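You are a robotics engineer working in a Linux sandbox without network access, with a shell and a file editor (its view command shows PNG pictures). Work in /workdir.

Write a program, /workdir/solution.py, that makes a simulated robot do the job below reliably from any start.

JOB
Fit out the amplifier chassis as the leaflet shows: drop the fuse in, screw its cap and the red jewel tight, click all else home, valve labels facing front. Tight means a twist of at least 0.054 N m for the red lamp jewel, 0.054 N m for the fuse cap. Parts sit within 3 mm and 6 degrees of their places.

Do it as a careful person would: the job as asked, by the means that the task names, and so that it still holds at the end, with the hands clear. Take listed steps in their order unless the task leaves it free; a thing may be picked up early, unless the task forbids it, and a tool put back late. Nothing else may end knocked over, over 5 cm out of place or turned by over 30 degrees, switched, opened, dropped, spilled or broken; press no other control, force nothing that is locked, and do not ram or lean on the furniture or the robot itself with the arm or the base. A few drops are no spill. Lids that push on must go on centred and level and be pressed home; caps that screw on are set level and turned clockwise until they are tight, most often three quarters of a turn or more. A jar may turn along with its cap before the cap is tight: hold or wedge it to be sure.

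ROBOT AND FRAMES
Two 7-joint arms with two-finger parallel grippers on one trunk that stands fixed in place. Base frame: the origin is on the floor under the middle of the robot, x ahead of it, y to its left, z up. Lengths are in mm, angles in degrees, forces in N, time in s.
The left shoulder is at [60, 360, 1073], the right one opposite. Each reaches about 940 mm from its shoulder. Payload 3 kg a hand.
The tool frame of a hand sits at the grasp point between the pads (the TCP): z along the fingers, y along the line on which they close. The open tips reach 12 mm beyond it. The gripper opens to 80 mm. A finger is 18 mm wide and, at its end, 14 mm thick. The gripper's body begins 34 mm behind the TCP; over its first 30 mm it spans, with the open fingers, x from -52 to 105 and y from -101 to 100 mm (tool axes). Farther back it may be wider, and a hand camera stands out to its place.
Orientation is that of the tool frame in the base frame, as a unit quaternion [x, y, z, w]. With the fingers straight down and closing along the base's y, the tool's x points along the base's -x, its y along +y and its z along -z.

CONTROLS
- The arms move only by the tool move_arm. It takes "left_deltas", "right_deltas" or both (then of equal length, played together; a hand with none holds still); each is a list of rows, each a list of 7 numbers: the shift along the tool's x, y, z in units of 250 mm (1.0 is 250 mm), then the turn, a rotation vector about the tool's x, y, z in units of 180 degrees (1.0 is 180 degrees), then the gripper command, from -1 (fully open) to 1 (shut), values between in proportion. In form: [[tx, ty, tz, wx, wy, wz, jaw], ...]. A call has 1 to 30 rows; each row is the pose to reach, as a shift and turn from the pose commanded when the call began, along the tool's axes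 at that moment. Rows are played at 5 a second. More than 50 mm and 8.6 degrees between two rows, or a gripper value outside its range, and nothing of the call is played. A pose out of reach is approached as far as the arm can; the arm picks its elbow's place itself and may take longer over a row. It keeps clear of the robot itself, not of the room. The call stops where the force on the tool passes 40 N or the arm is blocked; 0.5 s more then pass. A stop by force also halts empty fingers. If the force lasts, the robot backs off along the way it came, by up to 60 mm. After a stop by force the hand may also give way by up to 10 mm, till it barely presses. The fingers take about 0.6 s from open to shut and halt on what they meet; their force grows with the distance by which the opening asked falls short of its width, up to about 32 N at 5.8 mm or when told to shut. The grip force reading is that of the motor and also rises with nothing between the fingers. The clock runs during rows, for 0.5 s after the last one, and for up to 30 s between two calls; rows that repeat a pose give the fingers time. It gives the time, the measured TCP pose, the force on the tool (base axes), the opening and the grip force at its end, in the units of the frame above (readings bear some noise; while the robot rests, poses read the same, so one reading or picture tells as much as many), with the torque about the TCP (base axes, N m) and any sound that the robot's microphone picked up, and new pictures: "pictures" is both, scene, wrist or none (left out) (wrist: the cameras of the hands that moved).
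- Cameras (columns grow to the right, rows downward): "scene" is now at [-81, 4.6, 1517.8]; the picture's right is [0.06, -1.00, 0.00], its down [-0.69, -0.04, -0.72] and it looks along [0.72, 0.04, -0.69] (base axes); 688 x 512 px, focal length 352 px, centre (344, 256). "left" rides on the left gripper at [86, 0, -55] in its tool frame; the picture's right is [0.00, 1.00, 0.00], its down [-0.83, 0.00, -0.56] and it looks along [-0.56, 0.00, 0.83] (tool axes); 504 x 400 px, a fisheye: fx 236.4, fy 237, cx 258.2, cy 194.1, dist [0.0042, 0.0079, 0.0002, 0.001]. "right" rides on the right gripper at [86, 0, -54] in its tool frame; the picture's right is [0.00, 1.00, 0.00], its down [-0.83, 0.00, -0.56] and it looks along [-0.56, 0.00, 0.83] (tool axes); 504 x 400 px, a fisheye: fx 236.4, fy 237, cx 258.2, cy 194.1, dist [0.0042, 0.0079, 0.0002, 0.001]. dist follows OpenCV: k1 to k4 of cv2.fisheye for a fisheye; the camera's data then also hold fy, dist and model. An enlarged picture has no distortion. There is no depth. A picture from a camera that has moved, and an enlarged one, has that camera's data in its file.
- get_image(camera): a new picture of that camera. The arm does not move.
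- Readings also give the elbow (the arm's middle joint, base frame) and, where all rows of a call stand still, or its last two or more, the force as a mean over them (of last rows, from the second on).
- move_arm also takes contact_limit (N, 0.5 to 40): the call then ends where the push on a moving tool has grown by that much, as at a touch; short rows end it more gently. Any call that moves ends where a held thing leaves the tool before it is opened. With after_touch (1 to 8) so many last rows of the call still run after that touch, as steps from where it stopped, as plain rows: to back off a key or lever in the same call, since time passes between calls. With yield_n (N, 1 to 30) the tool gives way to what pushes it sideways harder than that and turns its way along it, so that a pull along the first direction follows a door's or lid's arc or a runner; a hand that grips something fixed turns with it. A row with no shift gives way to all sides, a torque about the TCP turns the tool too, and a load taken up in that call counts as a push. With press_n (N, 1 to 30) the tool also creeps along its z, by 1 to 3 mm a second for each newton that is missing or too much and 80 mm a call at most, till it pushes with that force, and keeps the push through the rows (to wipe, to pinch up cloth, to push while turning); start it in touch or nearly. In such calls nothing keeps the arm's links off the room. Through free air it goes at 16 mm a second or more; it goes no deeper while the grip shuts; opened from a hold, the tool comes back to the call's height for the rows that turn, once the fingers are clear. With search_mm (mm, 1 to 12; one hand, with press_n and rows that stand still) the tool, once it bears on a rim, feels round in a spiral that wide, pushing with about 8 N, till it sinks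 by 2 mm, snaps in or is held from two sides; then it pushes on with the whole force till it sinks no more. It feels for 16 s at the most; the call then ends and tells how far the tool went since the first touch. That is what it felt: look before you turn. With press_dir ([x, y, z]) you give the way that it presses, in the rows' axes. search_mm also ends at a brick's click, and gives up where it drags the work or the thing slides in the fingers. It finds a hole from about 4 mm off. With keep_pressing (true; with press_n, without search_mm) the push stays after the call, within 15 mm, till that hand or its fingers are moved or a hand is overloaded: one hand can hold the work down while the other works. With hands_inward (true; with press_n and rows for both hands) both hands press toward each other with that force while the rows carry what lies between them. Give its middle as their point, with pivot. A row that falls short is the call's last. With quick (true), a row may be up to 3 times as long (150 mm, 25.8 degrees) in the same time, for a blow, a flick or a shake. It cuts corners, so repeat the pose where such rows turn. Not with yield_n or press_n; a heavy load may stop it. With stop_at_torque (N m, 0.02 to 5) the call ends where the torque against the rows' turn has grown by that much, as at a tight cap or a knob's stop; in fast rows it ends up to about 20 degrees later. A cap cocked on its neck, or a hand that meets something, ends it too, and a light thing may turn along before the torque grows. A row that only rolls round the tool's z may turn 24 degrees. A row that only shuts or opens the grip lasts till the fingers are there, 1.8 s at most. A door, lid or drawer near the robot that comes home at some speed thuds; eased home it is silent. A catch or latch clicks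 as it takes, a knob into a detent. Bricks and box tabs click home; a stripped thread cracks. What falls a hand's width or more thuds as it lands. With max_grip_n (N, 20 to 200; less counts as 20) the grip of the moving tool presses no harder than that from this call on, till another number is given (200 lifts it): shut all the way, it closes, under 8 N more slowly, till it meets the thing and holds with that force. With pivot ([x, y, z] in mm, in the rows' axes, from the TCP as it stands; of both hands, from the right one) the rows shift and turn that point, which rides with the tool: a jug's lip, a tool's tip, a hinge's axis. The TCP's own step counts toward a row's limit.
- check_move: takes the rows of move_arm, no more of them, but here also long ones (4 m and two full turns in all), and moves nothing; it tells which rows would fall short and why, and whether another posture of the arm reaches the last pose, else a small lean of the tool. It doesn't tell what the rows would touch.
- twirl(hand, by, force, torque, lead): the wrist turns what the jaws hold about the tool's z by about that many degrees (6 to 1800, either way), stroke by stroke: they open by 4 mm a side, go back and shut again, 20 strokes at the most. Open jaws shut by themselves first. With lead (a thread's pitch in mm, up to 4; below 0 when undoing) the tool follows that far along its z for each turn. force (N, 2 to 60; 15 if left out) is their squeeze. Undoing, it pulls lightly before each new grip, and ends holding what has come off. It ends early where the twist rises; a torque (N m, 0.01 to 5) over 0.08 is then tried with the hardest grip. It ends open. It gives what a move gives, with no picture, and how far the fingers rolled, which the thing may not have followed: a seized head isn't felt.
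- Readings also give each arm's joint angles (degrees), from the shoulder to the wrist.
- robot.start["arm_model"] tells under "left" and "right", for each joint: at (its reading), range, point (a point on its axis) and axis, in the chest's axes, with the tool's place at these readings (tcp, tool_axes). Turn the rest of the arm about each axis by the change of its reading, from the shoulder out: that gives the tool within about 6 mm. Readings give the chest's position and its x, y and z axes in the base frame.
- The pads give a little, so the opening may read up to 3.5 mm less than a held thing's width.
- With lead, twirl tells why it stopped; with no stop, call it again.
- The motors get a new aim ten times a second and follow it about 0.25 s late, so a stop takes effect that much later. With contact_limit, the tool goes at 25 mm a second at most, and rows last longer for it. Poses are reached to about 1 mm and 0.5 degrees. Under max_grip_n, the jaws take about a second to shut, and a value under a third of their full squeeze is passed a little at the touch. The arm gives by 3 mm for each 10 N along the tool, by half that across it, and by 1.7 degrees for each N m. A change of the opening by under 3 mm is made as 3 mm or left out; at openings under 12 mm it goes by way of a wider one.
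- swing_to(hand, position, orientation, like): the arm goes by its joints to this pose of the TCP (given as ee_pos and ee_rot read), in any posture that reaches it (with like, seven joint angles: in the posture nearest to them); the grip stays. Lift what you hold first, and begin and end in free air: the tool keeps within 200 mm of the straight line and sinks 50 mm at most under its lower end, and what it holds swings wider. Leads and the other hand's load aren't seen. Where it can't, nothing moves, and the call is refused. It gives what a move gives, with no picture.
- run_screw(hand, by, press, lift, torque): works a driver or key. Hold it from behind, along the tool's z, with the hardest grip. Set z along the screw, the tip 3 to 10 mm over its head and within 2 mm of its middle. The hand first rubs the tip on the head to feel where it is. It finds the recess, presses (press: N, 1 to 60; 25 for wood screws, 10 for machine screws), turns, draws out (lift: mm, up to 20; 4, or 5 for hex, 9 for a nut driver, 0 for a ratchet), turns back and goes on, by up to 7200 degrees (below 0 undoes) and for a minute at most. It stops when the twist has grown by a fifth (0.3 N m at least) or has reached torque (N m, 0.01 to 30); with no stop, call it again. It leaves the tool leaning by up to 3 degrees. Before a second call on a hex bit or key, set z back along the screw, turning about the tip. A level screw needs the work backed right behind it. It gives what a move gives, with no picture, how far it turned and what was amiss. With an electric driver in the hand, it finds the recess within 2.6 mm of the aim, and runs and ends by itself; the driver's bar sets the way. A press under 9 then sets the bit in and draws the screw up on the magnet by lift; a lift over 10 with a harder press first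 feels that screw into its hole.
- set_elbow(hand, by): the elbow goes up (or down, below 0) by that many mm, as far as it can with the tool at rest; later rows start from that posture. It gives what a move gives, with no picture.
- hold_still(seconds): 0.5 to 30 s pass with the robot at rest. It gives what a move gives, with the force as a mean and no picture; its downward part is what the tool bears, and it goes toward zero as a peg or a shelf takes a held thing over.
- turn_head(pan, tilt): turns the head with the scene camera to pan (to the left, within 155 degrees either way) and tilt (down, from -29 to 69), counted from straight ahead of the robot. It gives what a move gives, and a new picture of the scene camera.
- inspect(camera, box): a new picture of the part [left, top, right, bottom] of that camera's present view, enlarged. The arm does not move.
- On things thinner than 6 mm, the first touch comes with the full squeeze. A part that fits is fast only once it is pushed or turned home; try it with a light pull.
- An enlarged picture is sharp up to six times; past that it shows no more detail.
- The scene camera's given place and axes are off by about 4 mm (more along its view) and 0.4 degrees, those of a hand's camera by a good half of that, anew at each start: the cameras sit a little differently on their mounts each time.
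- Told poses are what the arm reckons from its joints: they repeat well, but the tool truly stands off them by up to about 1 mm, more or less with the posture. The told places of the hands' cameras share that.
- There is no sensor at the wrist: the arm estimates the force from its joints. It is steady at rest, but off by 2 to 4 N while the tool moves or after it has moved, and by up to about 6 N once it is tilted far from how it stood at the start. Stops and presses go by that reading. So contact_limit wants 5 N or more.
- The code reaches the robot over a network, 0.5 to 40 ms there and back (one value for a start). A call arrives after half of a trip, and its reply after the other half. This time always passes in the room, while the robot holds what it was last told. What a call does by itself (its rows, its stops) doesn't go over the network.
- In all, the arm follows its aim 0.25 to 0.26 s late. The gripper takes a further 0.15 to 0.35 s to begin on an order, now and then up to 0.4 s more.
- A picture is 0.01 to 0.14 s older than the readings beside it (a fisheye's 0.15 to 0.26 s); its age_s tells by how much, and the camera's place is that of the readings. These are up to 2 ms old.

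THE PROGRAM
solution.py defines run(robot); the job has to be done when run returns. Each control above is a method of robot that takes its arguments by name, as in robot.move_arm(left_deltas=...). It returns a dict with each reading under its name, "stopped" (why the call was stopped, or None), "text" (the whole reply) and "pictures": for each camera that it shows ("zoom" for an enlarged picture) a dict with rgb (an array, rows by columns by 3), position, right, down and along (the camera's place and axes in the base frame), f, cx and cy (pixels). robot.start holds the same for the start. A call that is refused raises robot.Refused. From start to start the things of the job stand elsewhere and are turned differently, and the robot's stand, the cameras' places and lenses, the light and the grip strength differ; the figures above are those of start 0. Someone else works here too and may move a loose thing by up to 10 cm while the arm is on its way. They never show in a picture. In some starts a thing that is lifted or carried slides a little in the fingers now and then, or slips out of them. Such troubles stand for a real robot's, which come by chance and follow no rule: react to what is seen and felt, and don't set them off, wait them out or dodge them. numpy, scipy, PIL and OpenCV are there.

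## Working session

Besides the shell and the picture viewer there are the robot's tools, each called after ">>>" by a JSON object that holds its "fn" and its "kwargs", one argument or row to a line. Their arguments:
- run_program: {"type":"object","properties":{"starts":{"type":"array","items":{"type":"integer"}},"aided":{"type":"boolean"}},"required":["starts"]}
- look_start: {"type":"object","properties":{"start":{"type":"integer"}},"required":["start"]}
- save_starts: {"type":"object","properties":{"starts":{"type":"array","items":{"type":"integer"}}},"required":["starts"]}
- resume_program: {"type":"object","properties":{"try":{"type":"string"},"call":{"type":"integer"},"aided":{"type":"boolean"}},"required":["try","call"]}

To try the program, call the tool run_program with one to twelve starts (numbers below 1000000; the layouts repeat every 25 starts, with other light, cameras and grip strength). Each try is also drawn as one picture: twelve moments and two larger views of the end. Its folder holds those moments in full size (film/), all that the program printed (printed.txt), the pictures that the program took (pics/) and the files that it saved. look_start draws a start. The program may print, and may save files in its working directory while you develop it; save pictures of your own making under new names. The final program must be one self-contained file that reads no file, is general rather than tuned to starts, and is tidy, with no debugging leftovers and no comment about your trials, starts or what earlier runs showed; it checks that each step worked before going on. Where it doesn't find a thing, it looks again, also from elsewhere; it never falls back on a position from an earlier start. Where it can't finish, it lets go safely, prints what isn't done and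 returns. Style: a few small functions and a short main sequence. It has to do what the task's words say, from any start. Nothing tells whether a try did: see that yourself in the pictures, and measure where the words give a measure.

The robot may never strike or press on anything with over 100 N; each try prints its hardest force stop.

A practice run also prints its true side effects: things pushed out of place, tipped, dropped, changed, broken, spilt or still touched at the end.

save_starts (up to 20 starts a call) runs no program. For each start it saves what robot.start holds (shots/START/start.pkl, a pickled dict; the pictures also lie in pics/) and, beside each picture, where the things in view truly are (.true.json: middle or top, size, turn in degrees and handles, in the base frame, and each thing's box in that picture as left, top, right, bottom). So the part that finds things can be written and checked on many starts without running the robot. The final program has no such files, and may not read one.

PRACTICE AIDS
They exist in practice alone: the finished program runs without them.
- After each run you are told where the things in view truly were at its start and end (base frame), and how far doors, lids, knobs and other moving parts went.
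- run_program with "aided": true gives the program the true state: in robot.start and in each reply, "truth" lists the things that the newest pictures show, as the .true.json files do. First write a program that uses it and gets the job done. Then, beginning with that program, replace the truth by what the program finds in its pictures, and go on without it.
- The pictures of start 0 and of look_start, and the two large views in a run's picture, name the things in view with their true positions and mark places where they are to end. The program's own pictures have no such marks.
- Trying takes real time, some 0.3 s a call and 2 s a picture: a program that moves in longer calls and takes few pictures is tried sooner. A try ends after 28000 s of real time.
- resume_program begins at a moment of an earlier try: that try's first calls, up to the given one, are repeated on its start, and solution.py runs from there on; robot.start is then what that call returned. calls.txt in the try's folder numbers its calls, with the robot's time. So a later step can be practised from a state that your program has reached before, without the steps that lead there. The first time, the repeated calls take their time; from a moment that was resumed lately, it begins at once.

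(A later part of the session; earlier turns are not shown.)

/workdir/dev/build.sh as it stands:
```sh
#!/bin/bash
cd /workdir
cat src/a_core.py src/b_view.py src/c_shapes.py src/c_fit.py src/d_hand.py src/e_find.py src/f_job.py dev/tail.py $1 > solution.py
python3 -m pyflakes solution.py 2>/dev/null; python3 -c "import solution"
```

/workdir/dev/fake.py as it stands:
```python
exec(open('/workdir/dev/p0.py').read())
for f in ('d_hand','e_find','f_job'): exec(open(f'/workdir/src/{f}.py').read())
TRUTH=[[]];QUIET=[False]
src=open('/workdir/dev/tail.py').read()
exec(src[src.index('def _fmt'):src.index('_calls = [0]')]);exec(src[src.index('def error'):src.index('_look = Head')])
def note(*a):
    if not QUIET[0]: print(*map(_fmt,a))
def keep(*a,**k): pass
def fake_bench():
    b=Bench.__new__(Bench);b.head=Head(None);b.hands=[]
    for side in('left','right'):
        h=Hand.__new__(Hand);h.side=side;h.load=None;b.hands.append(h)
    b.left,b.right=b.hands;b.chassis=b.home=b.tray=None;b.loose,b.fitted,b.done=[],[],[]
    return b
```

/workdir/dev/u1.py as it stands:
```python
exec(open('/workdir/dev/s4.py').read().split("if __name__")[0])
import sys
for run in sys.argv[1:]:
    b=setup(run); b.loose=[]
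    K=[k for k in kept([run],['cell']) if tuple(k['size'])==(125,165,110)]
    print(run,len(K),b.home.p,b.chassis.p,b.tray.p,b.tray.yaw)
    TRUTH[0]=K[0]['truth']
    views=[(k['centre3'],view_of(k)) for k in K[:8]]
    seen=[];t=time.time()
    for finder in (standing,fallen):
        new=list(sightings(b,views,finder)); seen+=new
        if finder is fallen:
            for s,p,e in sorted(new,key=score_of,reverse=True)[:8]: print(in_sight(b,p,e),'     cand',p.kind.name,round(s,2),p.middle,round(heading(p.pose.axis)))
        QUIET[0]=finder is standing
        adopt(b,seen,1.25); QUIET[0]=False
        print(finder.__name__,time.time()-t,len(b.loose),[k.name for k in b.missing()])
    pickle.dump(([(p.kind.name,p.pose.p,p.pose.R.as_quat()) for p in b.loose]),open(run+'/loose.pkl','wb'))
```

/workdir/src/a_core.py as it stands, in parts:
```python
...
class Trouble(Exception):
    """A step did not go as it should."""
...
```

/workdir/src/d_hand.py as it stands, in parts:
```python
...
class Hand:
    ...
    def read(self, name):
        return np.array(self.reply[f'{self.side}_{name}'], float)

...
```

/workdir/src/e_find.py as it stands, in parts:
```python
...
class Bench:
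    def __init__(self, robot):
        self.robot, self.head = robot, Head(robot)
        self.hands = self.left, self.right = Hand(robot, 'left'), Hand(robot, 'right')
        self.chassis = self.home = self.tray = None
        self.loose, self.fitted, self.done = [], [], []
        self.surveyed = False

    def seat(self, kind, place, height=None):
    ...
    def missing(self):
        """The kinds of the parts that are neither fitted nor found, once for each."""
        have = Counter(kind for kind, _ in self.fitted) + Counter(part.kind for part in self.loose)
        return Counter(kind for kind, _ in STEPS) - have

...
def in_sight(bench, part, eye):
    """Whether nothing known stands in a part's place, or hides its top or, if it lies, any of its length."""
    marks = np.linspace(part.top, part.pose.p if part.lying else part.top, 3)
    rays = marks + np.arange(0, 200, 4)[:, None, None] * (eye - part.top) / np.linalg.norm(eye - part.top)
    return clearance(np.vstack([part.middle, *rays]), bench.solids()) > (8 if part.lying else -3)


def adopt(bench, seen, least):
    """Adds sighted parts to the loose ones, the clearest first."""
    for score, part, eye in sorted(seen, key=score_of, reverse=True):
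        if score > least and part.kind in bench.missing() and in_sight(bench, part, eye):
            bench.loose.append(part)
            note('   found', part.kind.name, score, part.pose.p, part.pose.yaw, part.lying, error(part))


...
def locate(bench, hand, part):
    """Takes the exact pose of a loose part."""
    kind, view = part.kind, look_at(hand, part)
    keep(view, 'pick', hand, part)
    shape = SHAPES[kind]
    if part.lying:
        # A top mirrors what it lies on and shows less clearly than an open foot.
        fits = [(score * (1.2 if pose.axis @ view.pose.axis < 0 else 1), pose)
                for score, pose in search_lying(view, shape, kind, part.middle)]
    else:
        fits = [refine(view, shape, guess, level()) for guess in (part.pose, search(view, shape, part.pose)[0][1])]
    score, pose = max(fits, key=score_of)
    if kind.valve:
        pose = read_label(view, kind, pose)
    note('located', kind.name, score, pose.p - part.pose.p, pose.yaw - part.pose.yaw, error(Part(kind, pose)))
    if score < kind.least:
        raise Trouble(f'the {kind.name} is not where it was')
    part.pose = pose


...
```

```bash
cd /workdir; export OMP_NUM_THREADS=1; cat > dev/ed.py <<'E'
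def edit(name,*pairs):
    s=open(f'/workdir/src/{name}.py').read()
    for a,b in pairs:
        if isinstance(a,tuple): a=s[s.index(a[0]):s.index(a[1])]
        assert s.count(a)==1,(name,a)
        s=s.replace(a,b)
    open(f'/workdir/src/{name}.py','w').write(s)
E
python3 - <<'E'
exec(open('dev/ed.py').read())
edit('e_find',
 ("        self.surveyed = False\n","        self.absent = []  # parts that were plainly not there at a closer look\n        self.surveyed = False\n"),
 ("        if score > least and part.kind in bench.missing() and in_sight(bench, part, eye):\n",
  "        refuted = any(np.linalg.norm(part.middle - gone.middle) < 12 for gone in bench.absent if gone.kind is part.kind)\n"
  "        if score > least and part.kind in bench.missing() and in_sight(bench, part, eye) and not refuted:\n"),
 ("    if score < kind.least:\n        raise Trouble(f'the {kind.name} is not where","    if score < 0.6 * kind.least:\n        bench.absent.append(part)\n    if score < kind.least:\n        raise Trouble(f'the {kind.name} is not where"))
E
sed -i 's/b.loose,b.fitted,b.done=\[\],\[\],\[\]/b.loose,b.fitted,b.done,b.absent=[],[],[],[]/' dev/fake.py; dev/build.sh; python3 dev/u1.py runs/038_start6 | tail -2
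```

```text
   found screening can 1.57 [886.7 -151 754.5] 71.57 True (err [-13.7 -2.4 -0.5] 90 -0.00)
fallen 26.31656241416931 16 []
```

>>> {"fn": "run_program", "kwargs": {
  "starts": [12,37,31,14,15,19,20,21,22,23,3,9],
  "aided": true
}}

```text
start 12: the program ran to its end; ended at 1343 s after 822 calls; force stops 2, the hardest at 40 N; side effects: none; picture: runs/040_start12/film.png
truly, at the start (base frame, mm): small valve middle [647.0, 632.0, 776.0], turned -93.0 degrees; small valve middle [644.0, 570.0, 776.0], turned -93.0 degrees; small valve middle [641.0, 508.0, 776.0], turned -93.0 degrees; black based valve middle [732.0, 628.0, 802.0], turned -93.0 degrees; black based valve middle [729.0, 566.0, 802.0], turned -93.0 degrees; rectifier valve middle [726.0, 504.0, 808.0], turned -93.0 degrees; screening can middle [701.0, -65.0, 776.0], turned -88.0 degrees; screening can middle [703.0, -129.0, 776.0], turned -88.0 degrees; screening can middle [562.0, -222.0, 755.0], turned -82.0 degrees; blue smoothing capacitor middle [769.0, -87.0, 777.0], turned -88.0 degrees; blue smoothing capacitor middle [772.0, -167.0, 777.0], turned -88.0 degrees; amplifier knob middle [555.0, -85.0, 748.0], turned 25.0 degrees; amplifier knob middle [654.0, -109.0, 754.0], turned -88.0 degrees; red lamp jewel middle [607.0, -137.0, 758.0], turned -88.0 degrees; fuse cap middle [656.0, -161.0, 758.0], turned -88.0 degrees; chassis parts tray middle [695.0, -130.0, 749.0], turned -88.0 degrees
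truly, at the end (base frame, mm): small valve middle [805.0, 391.0, 824.0], turned -91.0 degrees; small valve middle [804.0, 326.0, 824.0], turned -91.0 degrees; small valve middle [803.0, 261.0, 824.0], turned -93.0 degrees; black based valve middle [877.0, 304.0, 850.0], turned -91.0 degrees; black based valve middle [876.0, 232.0, 850.0], turned -91.0 degrees; rectifier valve middle [875.0, 156.0, 857.0], turned -89.0 degrees; screening can middle [802.0, 261.0, 827.0], turned -88.0 degrees; screening can middle [804.0, 326.0, 827.0], turned -88.0 degrees; screening can middle [805.0, 391.0, 827.0], turned -161.0 degrees; blue smoothing capacitor middle [801.0, 183.0, 827.0], turned -73.0 degrees; blue smoothing capacitor middle [796.0, 113.0, 827.0], turned -89.0 degrees; amplifier knob middle [743.0, 292.0, 806.0], turned 24.0 degrees; amplifier knob middle [744.0, 359.0, 806.0], turned -89.0 degrees; red lamp jewel middle [737.0, 139.0, 810.0], turned -88.0 degrees; fuse cap middle [743.0, 56.0, 819.0], turned -85.0 degrees; hand microphone middle [434.0, 669.0, 774.0], turned 94.0 degrees

start 37: the program ran to its end; ended at 1394 s after 828 calls; force stops 2, the hardest at 40 N; side effects: none; picture: runs/040_start37/film.png
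truly, at the start (base frame, mm): small valve middle [647.0, 632.0, 776.0], turned -93.0 degrees; small valve middle [644.0, 570.0, 776.0], turned -93.0 degrees; small valve middle [641.0, 508.0, 776.0], turned -93.0 degrees; black based valve middle [732.0, 628.0, 802.0], turned -93.0 degrees; black based valve middle [729.0, 566.0, 802.0], turned -93.0 degrees; rectifier valve middle [726.0, 504.0, 808.0], turned -93.0 degrees; screening can middle [701.0, -65.0, 776.0], turned -88.0 degrees; screening can middle [703.0, -129.0, 776.0], turned -88.0 degrees; screening can middle [562.0, -222.0, 755.0], turned -82.0 degrees; blue smoothing capacitor middle [769.0, -87.0, 777.0], turned -88.0 degrees; blue smoothing capacitor middle [772.0, -167.0, 777.0], turned -88.0 degrees; amplifier knob middle [555.0, -85.0, 748.0], turned 25.0 degrees; amplifier knob middle [655.0, -109.0, 754.0], turned -88.0 degrees; red lamp jewel middle [608.0, -137.0, 758.0], turned -88.0 degrees; fuse cap middle [657.0, -161.0, 758.0], turned -88.0 degrees; chassis parts tray middle [695.0, -129.0, 749.0], turned -88.0 degrees
truly, at the end (base frame, mm): small valve middle [809.0, 392.0, 824.0], turned -90.0 degrees; small valve middle [809.0, 327.0, 824.0], turned -88.0 degrees; small valve middle [809.0, 262.0, 824.0], turned -90.0 degrees; black based valve middle [883.0, 306.0, 850.0], turned -90.0 degrees; black based valve middle [883.0, 234.0, 850.0], turned -90.0 degrees; rectifier valve middle [883.0, 158.0, 857.0], turned -89.0 degrees; screening can middle [809.0, 262.0, 827.0], turned -90.0 degrees; screening can middle [809.0, 327.0, 827.0], turned -87.0 degrees; screening can middle [809.0, 392.0, 827.0], turned -134.0 degrees; blue smoothing capacitor middle [809.0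, 184.0, 827.0], turned -87.0 degrees; blue smoothing capacitor middle [805.0, 114.0, 827.0], turned -87.0 degrees; amplifier knob middle [749.0, 292.0, 806.0], turned 25.0 degrees; amplifier knob middle [749.0, 359.0, 806.0], turned -87.0 degrees; red lamp jewel middle [746.0, 139.0, 810.0], turned -87.0 degrees; fuse cap middle [752.0, 56.0, 819.0], turned -84.0 degrees; hand microphone middle [433.0, 670.0, 774.0], turned 94.0 degrees

start 31: the program ran to its end; ended at 1340 s after 816 calls; force stops 0; side effects: none; picture: runs/040_start31/film.png
truly, at the start (base frame, mm): small valve middle [646.0, 627.0, 776.0], turned -90.0 degrees; small valve middle [646.0, 565.0, 776.0], turned -90.0 degrees; small valve middle [646.0, 503.0, 776.0], turned -90.0 degrees; black based valve middle [731.0, 626.0, 802.0], turned -90.0 degrees; black based valve middle [731.0, 564.0, 802.0], turned -90.0 degrees; rectifier valve middle [731.0, 502.0, 808.0], turned -90.0 degrees; screening can middle [698.0, -51.0, 776.0], turned -90.0 degrees; screening can middle [905.0, -119.0, 755.0], turned 98.0 degrees; screening can middle [698.0, -179.0, 776.0], turned -90.0 degrees; blue smoothing capacitor middle [765.0, -75.0, 777.0], turned -90.0 degrees; blue smoothing capacitor middle [765.0, -155.0, 777.0], turned -90.0 degrees; amplifier knob middle [605.0, -47.0, 754.0], turned -90.0 degrees; amplifier knob middle [650.0, -93.0, 754.0], turned -90.0 degrees; red lamp jewel middle [602.0, -119.0, 758.0], turned -90.0 degrees; fuse cap middle [650.0, -145.0, 758.0], turned -90.0 degrees; chassis parts tray middle [690.0, -115.0, 749.0], turned -90.0 degrees
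truly, at the end (base frame, mm): small valve middle [802.0, 388.0, 824.0], turned -91.0 degrees; small valve middle [802.0, 323.0, 824.0], turned -94.0 degrees; small valve middle [802.0, 258.0, 824.0], turned -90.0 degrees; black based valve middle [876.0, 302.0, 850.0], turned -89.0 degrees; black based valve middle [876.0, 230.0, 850.0], turned -90.0 degrees; rectifier valve middle [876.0, 154.0, 856.0], turned -89.0 degrees; screening can middle [802.0, 258.0, 827.0], turned -75.0 degrees; screening can middle [802.0, 388.0, 827.0], turned -24.0 degrees; screening can middle [802.0, 323.0, 827.0], turned -75.0 degrees; blue smoothing capacitor middle [802.0, 180.0, 827.0], turned -122.0 degrees; blue smoothing capacitor middle [798.0, 110.0, 827.0], turned -90.0 degrees; amplifier knob middle [742.0, 288.0, 806.0], turned -89.0 degrees; amplifier knob middle [742.0, 355.0, 806.0], turned -90.0 degrees; red lamp jewel middle [739.0, 135.0, 810.0], turned -90.0 degrees; fuse cap middle [746.0, 52.0, 819.0], turned -86.0 degrees; hand microphone middle [434.0, 669.0, 774.0], turned 94.0 degrees

start 14: the program ran to its end; ended at 1533 s after 952 calls; force stops 2, the hardest at 40 N; side effects: none; picture: runs/040_start14/film.png
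truly, at the start (base frame, mm): small valve middle [696.0, 568.0, 776.0], turned -84.0 degrees; small valve middle [702.0, 506.0, 776.0], turned -84.0 degrees; small valve middle [709.0, 444.0, 776.0], turned -84.0 degrees; black based valve middle [781.0, 576.0, 802.0], turned -84.0 degrees; black based valve middle [787.0, 515.0, 802.0], turned -84.0 degrees; rectifier valve middle [793.0, 453.0, 808.0], turned -84.0 degrees; screening can middle [768.0, -116.0, 776.0], turned -90.0 degrees; screening can middle [768.0, -180.0, 776.0], turned -90.0 degrees; screening can middle [769.0, -244.0, 776.0], turned -90.0 degrees; blue smoothing capacitor middle [835.0, -140.0, 777.0], turned -90.0 degrees; blue smoothing capacitor middle [836.0, -220.0, 777.0], turned -90.0 degrees; amplifier knob middle [675.0, -113.0, 754.0], turned -90.0 degrees; amplifier knob middle [720.0, -159.0, 754.0], turned -90.0 degrees; red lamp jewel middle [673.0, -185.0, 758.0], turned -90.0 degrees; fuse cap middle [721.0, -211.0, 758.0], turned -90.0 degrees; chassis parts tray middle [760.0, -180.0, 749.0], turned -90.0 degrees
truly, at the end (base frame, mm): small valve middle [865.0, 339.0, 824.0], turned -93.0 degrees; small valve middle [864.0, 274.0, 824.0], turned -90.0 degrees; small valve middle [863.0, 209.0, 824.0], turned -91.0 degrees; black based valve middle [938.0, 252.0, 850.0], turned -91.0 degrees; black based valve middle [936.0, 180.0, 850.0], turned -91.0 degrees; rectifier valve middle [935.0, 104.0, 856.0], turned -91.0 degrees; screening can middle [863.0, 209.0, 827.0], turned -123.0 degrees; screening can middle [864.0, 274.0, 827.0], turned -91.0 degrees; screening can middle [865.0, 339.0, 827.0], turned -91.0 degrees; blue smoothing capacitor middle [862.0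, 132.0, 827.0], turned -75.0 degrees; blue smoothing capacitor middle [856.0, 61.0, 827.0], turned -91.0 degrees; amplifier knob middle [803.0, 240.0, 806.0], turned -91.0 degrees; amplifier knob middle [804.0, 307.0, 806.0], turned -91.0 degrees; red lamp jewel middle [798.0, 87.0, 810.0], turned -87.0 degrees; fuse cap middle [803.0, 4.0, 819.0], turned -87.0 degrees; hand microphone middle [484.0, 619.0, 774.0], turned 94.0 degrees

start 15: the program ran to its end; ended at 1277 s after 773 calls; force stops 3, the hardest at 46 N; side effects: none; picture: runs/040_start15/film.png
truly, at the start (base frame, mm): small valve middle [637.0, 630.0, 776.0], turned -92.0 degrees; small valve middle [634.0, 568.0, 776.0], turned -92.0 degrees; small valve middle [632.0, 506.0, 776.0], turned -92.0 degrees; black based valve middle [722.0, 627.0, 802.0], turned -92.0 degrees; black based valve middle [719.0, 565.0, 802.0], turned -92.0 degrees; rectifier valve middle [717.0, 503.0, 808.0], turned -92.0 degrees; screening can middle [710.0, -61.0, 776.0], turned -86.0 degrees; screening can middle [714.0, -125.0, 776.0], turned -86.0 degrees; screening can middle [719.0, -189.0, 776.0], turned -86.0 degrees; blue smoothing capacitor middle [778.0, -81.0, 777.0], turned -86.0 degrees; blue smoothing capacitor middle [784.0, -160.0, 777.0], turned -86.0 degrees; amplifier knob middle [617.0, -64.0, 754.0], turned -86.0 degrees; amplifier knob middle [665.0, -106.0, 754.0], turned -86.0 degrees; red lamp jewel middle [619.0, -136.0, 758.0], turned -86.0 degrees; fuse cap middle [668.0, -158.0, 758.0], turned -86.0 degrees; chassis parts tray middle [706.0, -126.0, 749.0], turned -86.0 degrees
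truly, at the end (base frame, mm): small valve middle [802.0, 386.0, 824.0], turned -93.0 degrees; small valve middle [801.0, 321.0, 824.0], turned -89.0 degrees; small valve middle [800.0, 256.0, 824.0], turned -90.0 degrees; black based valve middle [875.0, 298.0, 850.0], turned -92.0 degrees; black based valve middle [873.0, 226.0, 850.0], turned -91.0 degrees; rectifier valve middle [872.0, 150.0, 856.0], turned -91.0 degrees; screening can middle [800.0, 256.0, 827.0], turned -87.0 degrees; screening can middle [801.0, 321.0, 827.0], turned -73.0 degrees; screening can middle [802.0, 386.0, 827.0], turned -38.0 degrees; blue smoothing capacitor middle [798.0, 178.0, 827.0], turned -150.0 degrees; blue smoothing capacitor middle [793.0, 108.0, 827.0], turned -87.0 degrees; amplifier knob middle [740.0, 287.0, 806.0], turned -86.0 degrees; amplifier knob middle [742.0, 354.0, 806.0], turned -86.0 degrees; red lamp jewel middle [734.0, 134.0, 810.0], turned -82.0 degrees; fuse cap middle [739.0, 51.0, 819.0], turned -83.0 degrees; hand microphone middle [434.0, 669.0, 774.0], turned 94.0 degrees

start 19: the program ran to its end; ended at 1205 s after 741 calls; force stops 1, the hardest at 40 N; side effects: none; picture: runs/040_start19/film.png
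truly, at the start (base frame, mm): small valve middle [663.0, 616.0, 776.0], turned -92.0 degrees; small valve middle [661.0, 554.0, 776.0], turned -92.0 degrees; small valve middle [659.0, 492.0, 776.0], turned -92.0 degrees; black based valve middle [748.0, 613.0, 802.0], turned -92.0 degrees; black based valve middle [746.0, 551.0, 802.0], turned -92.0 degrees; rectifier valve middle [744.0, 489.0, 808.0], turned -92.0 degrees; screening can middle [714.0, -62.0, 776.0], turned -92.0 degrees; screening can middle [712.0, -126.0, 776.0], turned -92.0 degrees; screening can middle [710.0, -190.0, 776.0], turned -92.0 degrees; blue smoothing capacitor middle [780.0, -88.0, 777.0], turned -92.0 degrees; blue smoothing capacitor middle [778.0, -168.0, 777.0], turned -92.0 degrees; amplifier knob middle [621.0, -55.0, 754.0], turned -92.0 degrees; amplifier knob middle [665.0, -103.0, 754.0], turned -92.0 degrees; red lamp jewel middle [616.0, -127.0, 758.0], turned -92.0 degrees; fuse cap middle [663.0, -154.0, 758.0], turned -92.0 degrees; chassis parts tray middle [704.0, -126.0, 749.0], turned -92.0 degrees
truly, at the end (base frame, mm): small valve middle [801.0, 390.0, 824.0], turned -90.0 degrees; small valve middle [800.0, 325.0, 824.0], turned -92.0 degrees; small valve middle [799.0, 260.0, 824.0], turned -91.0 degrees; black based valve middle [874.0, 303.0, 850.0], turned -91.0 degrees; black based valve middle [873.0, 231.0, 850.0], turned -91.0 degrees; rectifier valve middle [871.0, 155.0, 856.0], turned -91.0 degrees; screening can middle [799.0, 260.0, 827.0], turned -93.0 degrees; screening can middle [800.0, 325.0, 827.0], turned -76.0 degrees; screening can middle [801.0, 390.0, 827.0], turned -76.0 degrees; blue smoothing capacitor middle [798.0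, 182.0, 827.0], turned -93.0 degrees; blue smoothing capacitor middle [793.0, 112.0, 827.0], turned -93.0 degrees; amplifier knob middle [739.0, 291.0, 806.0], turned -75.0 degrees; amplifier knob middle [741.0, 358.0, 806.0], turned -93.0 degrees; red lamp jewel middle [734.0, 138.0, 810.0], turned -93.0 degrees; fuse cap middle [740.0, 55.0, 819.0], turned -93.0 degrees; hand microphone middle [433.0, 670.0, 774.0], turned 94.0 degrees

start 20: the program ran to its end; ended at 1664 s after 1044 calls; force stops 3, the hardest at 40 N; side effects: none; picture: runs/040_start20/film.png
truly, at the start (base frame, mm): small valve middle [738.0, 577.0, 776.0], turned -95.0 degrees; small valve middle [733.0, 515.0, 776.0], turned -95.0 degrees; small valve middle [728.0, 453.0, 776.0], turned -95.0 degrees; black based valve middle [823.0, 569.0, 802.0], turned -95.0 degrees; black based valve middle [818.0, 508.0, 802.0], turned -95.0 degrees; rectifier valve middle [812.0, 446.0, 808.0], turned -95.0 degrees; screening can middle [804.0, -98.0, 776.0], turned -92.0 degrees; screening can middle [802.0, -162.0, 776.0], turned -92.0 degrees; screening can middle [800.0, -226.0, 776.0], turned -92.0 degrees; blue smoothing capacitor middle [870.0, -124.0, 777.0], turned -92.0 degrees; blue smoothing capacitor middle [868.0, -204.0, 777.0], turned -92.0 degrees; amplifier knob middle [711.0, -91.0, 754.0], turned -92.0 degrees; amplifier knob middle [755.0, -138.0, 754.0], turned -92.0 degrees; red lamp jewel middle [706.0, -163.0, 758.0], turned -92.0 degrees; fuse cap middle [753.0, -190.0, 758.0], turned -92.0 degrees; chassis parts tray middle [794.0, -162.0, 749.0], turned -92.0 degrees
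truly, at the end (base frame, mm): small valve middle [910.0, 340.0, 824.0], turned -91.0 degrees; small valve middle [910.0, 275.0, 824.0], turned -89.0 degrees; small valve middle [910.0, 210.0, 824.0], turned -94.0 degrees; black based valve middle [984.0, 254.0, 850.0], turned -90.0 degrees; black based valve middle [984.0, 182.0, 850.0], turned -90.0 degrees; rectifier valve middle [984.0, 106.0, 856.0], turned -90.0 degrees; screening can middle [910.0, 210.0, 827.0], turned -157.0 degrees; screening can middle [910.0, 275.0, 827.0], turned -92.0 degrees; screening can middle [910.0, 340.0, 827.0], turned -93.0 degrees; blue smoothing capacitor middle [910.0, 132.0, 827.0], turned -77.0 degrees; blue smoothing capacitor middle [906.0, 62.0, 827.0], turned -92.0 degrees; amplifier knob middle [850.0, 240.0, 806.0], turned -75.0 degrees; amplifier knob middle [850.0, 307.0, 806.0], turned -92.0 degrees; red lamp jewel middle [847.0, 87.0, 810.0], turned -92.0 degrees; fuse cap middle [854.0, 4.0, 819.0], turned -89.0 degrees; hand microphone middle [533.0, 620.0, 774.0], turned 94.0 degrees

start 21: the program ran to its end; ended at 1544 s after 968 calls; force stops 1, the hardest at 40 N; side effects: none; picture: runs/040_start21/film.png
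truly, at the start (base frame, mm): small valve middle [705.0, 635.0, 776.0], turned -88.0 degrees; small valve middle [707.0, 573.0, 776.0], turned -88.0 degrees; small valve middle [709.0, 511.0, 776.0], turned -88.0 degrees; black based valve middle [790.0, 637.0, 802.0], turned -88.0 degrees; black based valve middle [792.0, 575.0, 802.0], turned -88.0 degrees; rectifier valve middle [794.0, 513.0, 808.0], turned -88.0 degrees; screening can middle [780.0, -67.0, 776.0], turned -86.0 degrees; screening can middle [785.0, -130.0, 776.0], turned -86.0 degrees; screening can middle [790.0, -194.0, 776.0], turned -86.0 degrees; blue smoothing capacitor middle [849.0, -86.0, 777.0], turned -86.0 degrees; blue smoothing capacitor middle [855.0, -165.0, 777.0], turned -86.0 degrees; amplifier knob middle [687.0, -69.0, 754.0], turned -86.0 degrees; amplifier knob middle [735.0, -112.0, 754.0], turned -86.0 degrees; red lamp jewel middle [689.0, -141.0, 758.0], turned -86.0 degrees; fuse cap middle [739.0, -164.0, 758.0], turned -86.0 degrees; chassis parts tray middle [777.0, -131.0, 749.0], turned -86.0 degrees
truly, at the end (base frame, mm): small valve middle [857.0, 386.0, 824.0], turned -89.0 degrees; small valve middle [858.0, 321.0, 824.0], turned -88.0 degrees; small valve middle [859.0, 256.0, 824.0], turned -88.0 degrees; black based valve middle [933.0, 301.0, 850.0], turned -89.0 degrees; black based valve middle [933.0, 229.0, 850.0], turned -89.0 degrees; rectifier valve middle [934.0, 153.0, 857.0], turned -88.0 degrees; screening can middle [859.0, 256.0, 827.0], turned -116.0 degrees; screening can middle [858.0, 321.0, 827.0], turned -84.0 degrees; screening can middle [857.0, 386.0, 827.0], turned -84.0 degrees; blue smoothing capacitor middle [860.0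, 178.0, 827.0], turned -69.0 degrees; blue smoothing capacitor middle [857.0, 108.0, 827.0], turned -85.0 degrees; amplifier knob middle [799.0, 286.0, 806.0], turned -85.0 degrees; amplifier knob middle [798.0, 353.0, 806.0], turned -84.0 degrees; red lamp jewel middle [798.0, 133.0, 810.0], turned -118.0 degrees; fuse cap middle [806.0, 50.0, 819.0], turned -79.0 degrees; hand microphone middle [483.0, 670.0, 774.0], turned 94.0 degrees
Trouble: the red lamp jewel is not where it was

start 22: the program ran to its end; ended at 1281 s after 799 calls; force stops 4, the hardest at 40 N; side effects: none; picture: runs/040_start22/film.png
truly, at the start (base frame, mm): small valve middle [631.0, 625.0, 776.0], turned -85.0 degrees; small valve middle [636.0, 563.0, 776.0], turned -85.0 degrees; small valve middle [642.0, 502.0, 776.0], turned -85.0 degrees; black based valve middle [715.0, 633.0, 802.0], turned -85.0 degrees; black based valve middle [721.0, 571.0, 802.0], turned -85.0 degrees; rectifier valve middle [726.0, 509.0, 808.0], turned -85.0 degrees; screening can middle [717.0, -52.0, 776.0], turned -88.0 degrees; screening can middle [719.0, -116.0, 776.0], turned -88.0 degrees; screening can middle [721.0, -180.0, 776.0], turned -88.0 degrees; blue smoothing capacitor middle [785.0, -74.0, 777.0], turned -88.0 degrees; blue smoothing capacitor middle [787.0, -154.0, 777.0], turned -88.0 degrees; amplifier knob middle [624.0, -51.0, 754.0], turned -88.0 degrees; amplifier knob middle [670.0, -96.0, 754.0], turned -88.0 degrees; red lamp jewel middle [623.0, -123.0, 758.0], turned -88.0 degrees; fuse cap middle [672.0, -148.0, 758.0], turned -88.0 degrees; chassis parts tray middle [711.0, -116.0, 749.0], turned -88.0 degrees
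truly, at the end (base frame, mm): small valve middle [806.0, 392.0, 824.0], turned -93.0 degrees; small valve middle [805.0, 327.0, 824.0], turned -90.0 degrees; small valve middle [803.0, 262.0, 824.0], turned -90.0 degrees; black based valve middle [878.0, 304.0, 850.0], turned -91.0 degrees; black based valve middle [877.0, 232.0, 850.0], turned -91.0 degrees; rectifier valve middle [875.0, 156.0, 856.0], turned -91.0 degrees; screening can middle [803.0, 262.0, 827.0], turned -88.0 degrees; screening can middle [805.0, 327.0, 827.0], turned -74.0 degrees; screening can middle [806.0, 392.0, 827.0], turned -74.0 degrees; blue smoothing capacitor middle [801.0, 184.0, 827.0], turned -121.0 degrees; blue smoothing capacitor middle [796.0, 114.0, 827.0], turned -89.0 degrees; amplifier knob middle [744.0, 293.0, 806.0], turned -106.0 degrees; amplifier knob middle [745.0, 360.0, 806.0], turned -75.0 degrees; red lamp jewel middle [737.0, 140.0, 810.0], turned -85.0 degrees; fuse cap middle [743.0, 57.0, 819.0], turned -84.0 degrees; hand microphone middle [433.0, 670.0, 774.0], turned 94.0 degrees

start 23: the program ran to its end; ended at 1691 s after 1061 calls; force stops 3, the hardest at 40 N; side effects: none; picture: runs/040_start23/film.png
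truly, at the start (base frame, mm): small valve middle [747.0, 573.0, 776.0], turned -93.0 degrees; small valve middle [743.0, 511.0, 776.0], turned -93.0 degrees; small valve middle [739.0, 449.0, 776.0], turned -93.0 degrees; black based valve middle [831.0, 567.0, 802.0], turned -93.0 degrees; black based valve middle [828.0, 506.0, 802.0], turned -93.0 degrees; rectifier valve middle [824.0, 444.0, 808.0], turned -93.0 degrees; screening can middle [813.0, -116.0, 776.0], turned -89.0 degrees; screening can middle [814.0, -180.0, 776.0], turned -89.0 degrees; screening can middle [815.0, -244.0, 776.0], turned -89.0 degrees; blue smoothing capacitor middle [881.0, -139.0, 777.0], turned -89.0 degrees; blue smoothing capacitor middle [882.0, -219.0, 777.0], turned -89.0 degrees; amplifier knob middle [720.0, -114.0, 754.0], turned -89.0 degrees; amplifier knob middle [766.0, -159.0, 754.0], turned -89.0 degrees; red lamp jewel middle [718.0, -186.0, 758.0], turned -89.0 degrees; fuse cap middle [767.0, -211.0, 758.0], turned -89.0 degrees; chassis parts tray middle [806.0, -180.0, 749.0], turned -89.0 degrees
truly, at the end (base frame, mm): small valve middle [905.0, 340.0, 824.0], turned -88.0 degrees; small valve middle [905.0, 275.0, 824.0], turned -83.0 degrees; small valve middle [906.0, 210.0, 824.0], turned -88.0 degrees; black based valve middle [980.0, 255.0, 850.0], turned -89.0 degrees; black based valve middle [980.0, 183.0, 850.0], turned -89.0 degrees; rectifier valve middle [981.0, 107.0, 856.0], turned -88.0 degrees; screening can middle [906.0, 211.0, 827.0], turned -45.0 degrees; screening can middle [905.0, 275.0, 827.0], turned -88.0 degrees; screening can middle [905.0, 340.0, 827.0], turned -89.0 degrees; blue smoothing capacitor middle [907.0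, 133.0, 827.0], turned -88.0 degrees; blue smoothing capacitor middle [904.0, 62.0, 827.0], turned -89.0 degrees; amplifier knob middle [846.0, 240.0, 806.0], turned -104.0 degrees; amplifier knob middle [845.0, 307.0, 806.0], turned -88.0 degrees; red lamp jewel middle [844.0, 87.0, 810.0], turned -89.0 degrees; fuse cap middle [852.0, 4.0, 819.0], turned -83.0 degrees; hand microphone middle [533.0, 620.0, 774.0], turned 94.0 degrees

start 3: the program ran to its end; ended at 1394 s after 862 calls; force stops 2, the hardest at 40 N; side effects: none; picture: runs/040_start3/film.png
truly, at the start (base frame, mm): small valve middle [650.0, 578.0, 776.0], turned -93.0 degrees; small valve middle [647.0, 516.0, 776.0], turned -93.0 degrees; small valve middle [644.0, 454.0, 776.0], turned -93.0 degrees; black based valve middle [735.0, 574.0, 802.0], turned -93.0 degrees; black based valve middle [732.0, 512.0, 802.0], turned -93.0 degrees; rectifier valve middle [729.0, 450.0, 808.0], turned -93.0 degrees; screening can middle [690.0, -108.0, 776.0], turned -92.0 degrees; screening can middle [688.0, -172.0, 776.0], turned -92.0 degrees; screening can middle [685.0, -236.0, 776.0], turned -92.0 degrees; blue smoothing capacitor middle [756.0, -135.0, 777.0], turned -92.0 degrees; blue smoothing capacitor middle [753.0, -215.0, 777.0], turned -92.0 degrees; amplifier knob middle [598.0, -100.0, 754.0], turned -92.0 degrees; amplifier knob middle [641.0, -148.0, 754.0], turned -92.0 degrees; red lamp jewel middle [592.0, -172.0, 758.0], turned -92.0 degrees; fuse cap middle [639.0, -200.0, 758.0], turned -92.0 degrees; chassis parts tray middle [680.0, -172.0, 749.0], turned -92.0 degrees
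truly, at the end (base frame, mm): small valve middle [797.0, 341.0, 824.0], turned -89.0 degrees; small valve middle [798.0, 276.0, 824.0], turned -89.0 degrees; small valve middle [798.0, 211.0, 824.0], turned -88.0 degrees; black based valve middle [872.0, 255.0, 850.0], turned -90.0 degrees; black based valve middle [873.0, 183.0, 850.0], turned -89.0 degrees; rectifier valve middle [874.0, 107.0, 856.0], turned -88.0 degrees; screening can middle [798.0, 211.0, 827.0], turned -92.0 degrees; screening can middle [798.0, 276.0, 827.0], turned -91.0 degrees; screening can middle [797.0, 341.0, 827.0], turned -96.0 degrees; blue smoothing capacitor middle [799.0, 133.0, 827.0], turned -74.0 degrees; blue smoothing capacitor middle [796.0, 63.0, 827.0], turned -92.0 degrees; amplifier knob middle [738.0, 240.0, 806.0], turned -92.0 degrees; amplifier knob middle [737.0, 307.0, 806.0], turned -110.0 degrees; red lamp jewel middle [737.0, 87.0, 810.0], turned -92.0 degrees; fuse cap middle [745.0, 4.0, 819.0], turned -86.0 degrees; hand microphone middle [433.0, 620.0, 774.0], turned 94.0 degrees
Trouble: stopped in row 2 (left hand): the held thing left the tool; the commanded pose is now the measured one
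Trouble: the blue smoothing capacitor is not where it was

start 9: the program ran to its end; ended at 1365 s after 857 calls; force stops 1, the hardest at 40 N; side effects: none; picture: runs/040_start9/film.png
truly, at the start (base frame, mm): cartridge fuse middle [627.0, -252.0, 762.0], turned -89.0 degrees; small valve middle [628.0, 574.0, 776.0], turned -87.0 degrees; small valve middle [631.0, 512.0, 776.0], turned -87.0 degrees; small valve middle [635.0, 450.0, 776.0], turned -87.0 degrees; black based valve middle [713.0, 578.0, 802.0], turned -87.0 degrees; black based valve middle [716.0, 517.0, 802.0], turned -87.0 degrees; rectifier valve middle [720.0, 455.0, 808.0], turned -87.0 degrees; screening can middle [708.0, -123.0, 776.0], turned -89.0 degrees; screening can middle [709.0, -187.0, 776.0], turned -89.0 degrees; screening can middle [710.0, -251.0, 776.0], turned -89.0 degrees; blue smoothing capacitor middle [776.0, -147.0, 777.0], turned -89.0 degrees; blue smoothing capacitor middle [777.0, -227.0, 777.0], turned -89.0 degrees; amplifier knob middle [615.0, -121.0, 754.0], turned -89.0 degrees; amplifier knob middle [661.0, -166.0, 754.0], turned -89.0 degrees; red lamp jewel middle [613.0, -193.0, 758.0], turned -89.0 degrees; fuse cap middle [661.0, -218.0, 758.0], turned -89.0 degrees
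truly, at the end (base frame, mm): cartridge fuse middle [754.0, 5.0, 811.0], turned -97.0 degrees; small valve middle [810.0, 341.0, 824.0], turned -90.0 degrees; small valve middle [810.0, 276.0, 824.0], turned -90.0 degrees; small valve middle [811.0, 211.0, 824.0], turned -88.0 degrees; black based valve middle [885.0, 255.0, 850.0], turned -90.0 degrees; black based valve middle [885.0, 183.0, 850.0], turned -90.0 degrees; rectifier valve middle [885.0, 107.0, 856.0], turned -91.0 degrees; screening can middle [810.0, 211.0, 827.0], turned -85.0 degrees; screening can middle [810.0, 276.0, 827.0], turned -75.0 degrees; screening can middle [810.0, 341.0, 827.0], turned -89.0 degrees; blue smoothing capacitor middle [811.0, 133.0, 827.0], turned -89.0 degrees; blue smoothing capacitor middle [807.0, 63.0, 827.0], turned -89.0 degrees; amplifier knob middle [750.0, 241.0, 806.0], turned -89.0 degrees; amplifier knob middle [750.0, 308.0, 806.0], turned -76.0 degrees; red lamp jewel middle [748.0, 88.0, 810.0], turned -88.0 degrees; fuse cap middle [755.0, 5.0, 819.0], turned -68.0 degrees
Trouble: stopped in row 3 (left hand): the held thing left the tool; the commanded pose is now the measured one
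```

```bash
cd /workdir; ls; ls dev src; wc -l src/*.py solution.py; ls runs | tail -30
```

```text
__pycache__
dev
notes.txt
old
pics
runs
shots
solution.py
src
start0
dev:
a.png
aid.py
b.png
ba.pkl
ba0.py
ba1.py
ba2.py
ba3.py
build.sh
coarse.py
core.py
devtail.py
e2.py
e3.py
e4.py
ed.py
explore1.py
fake.py
fit0.py
geo.py
hand.py
lib0.py
load.py
lying1.py
m.py
m0.png
m18.png
m9.png
mont.py
o.py
only_back.py
only_survey.py
p0.py
p1.py
p2.py
p3.py
p4.py
p5.py
push1.py
push2.py
push3.py
push4.py
push5.py
push6.py
push7.py
q1.py
q10.py
q11.py
q12.py
q13.py
q14.py
q2.py
q3.py
q4.py
q5.py
q6.py
q7.py
q8.py
q9.py
r1.py
r2.py
r3.py
r4.py
r5.py
r6.py
r7.py
r8.py
r9.py
s1.py
s2.py
s3.py
s4.py
s5.py
shapes0.py
spec.pkl
t1.py
t2.py
t3.py
t4.py
t5.py
t6.py
tab.py
tail.py
u1.py
u10.py
u11.py
u2.py
u3.py
u4.py
u5.py
u6.py
u7.py
u8.py
u9.py
x.py

src:
a_core.py
b_view.py
c_fit.py
c_shapes.py
d_hand.py
e_find.py
f_job.py
   181 src/a_core.py
   111 src/b_view.py
    85 src/c_fit.py
   114 src/c_shapes.py
   122 src/d_hand.py
   251 src/e_find.py
   395 src/f_job.py
  1310 solution.py
  2569 total
037_start1
037_start10
037_start11
037_start13
037_start2
037_start4
037_start7
037_start8
038_start12
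038_start31
038_start37
038_start6
039_start0
039_start12
039_start24
039_start31
039_start37
039_start6
040_start12
040_start14
040_start15
040_start19
040_start20
040_start21
040_start22
040_start23
040_start3
040_start31
040_start37
040_start9
```

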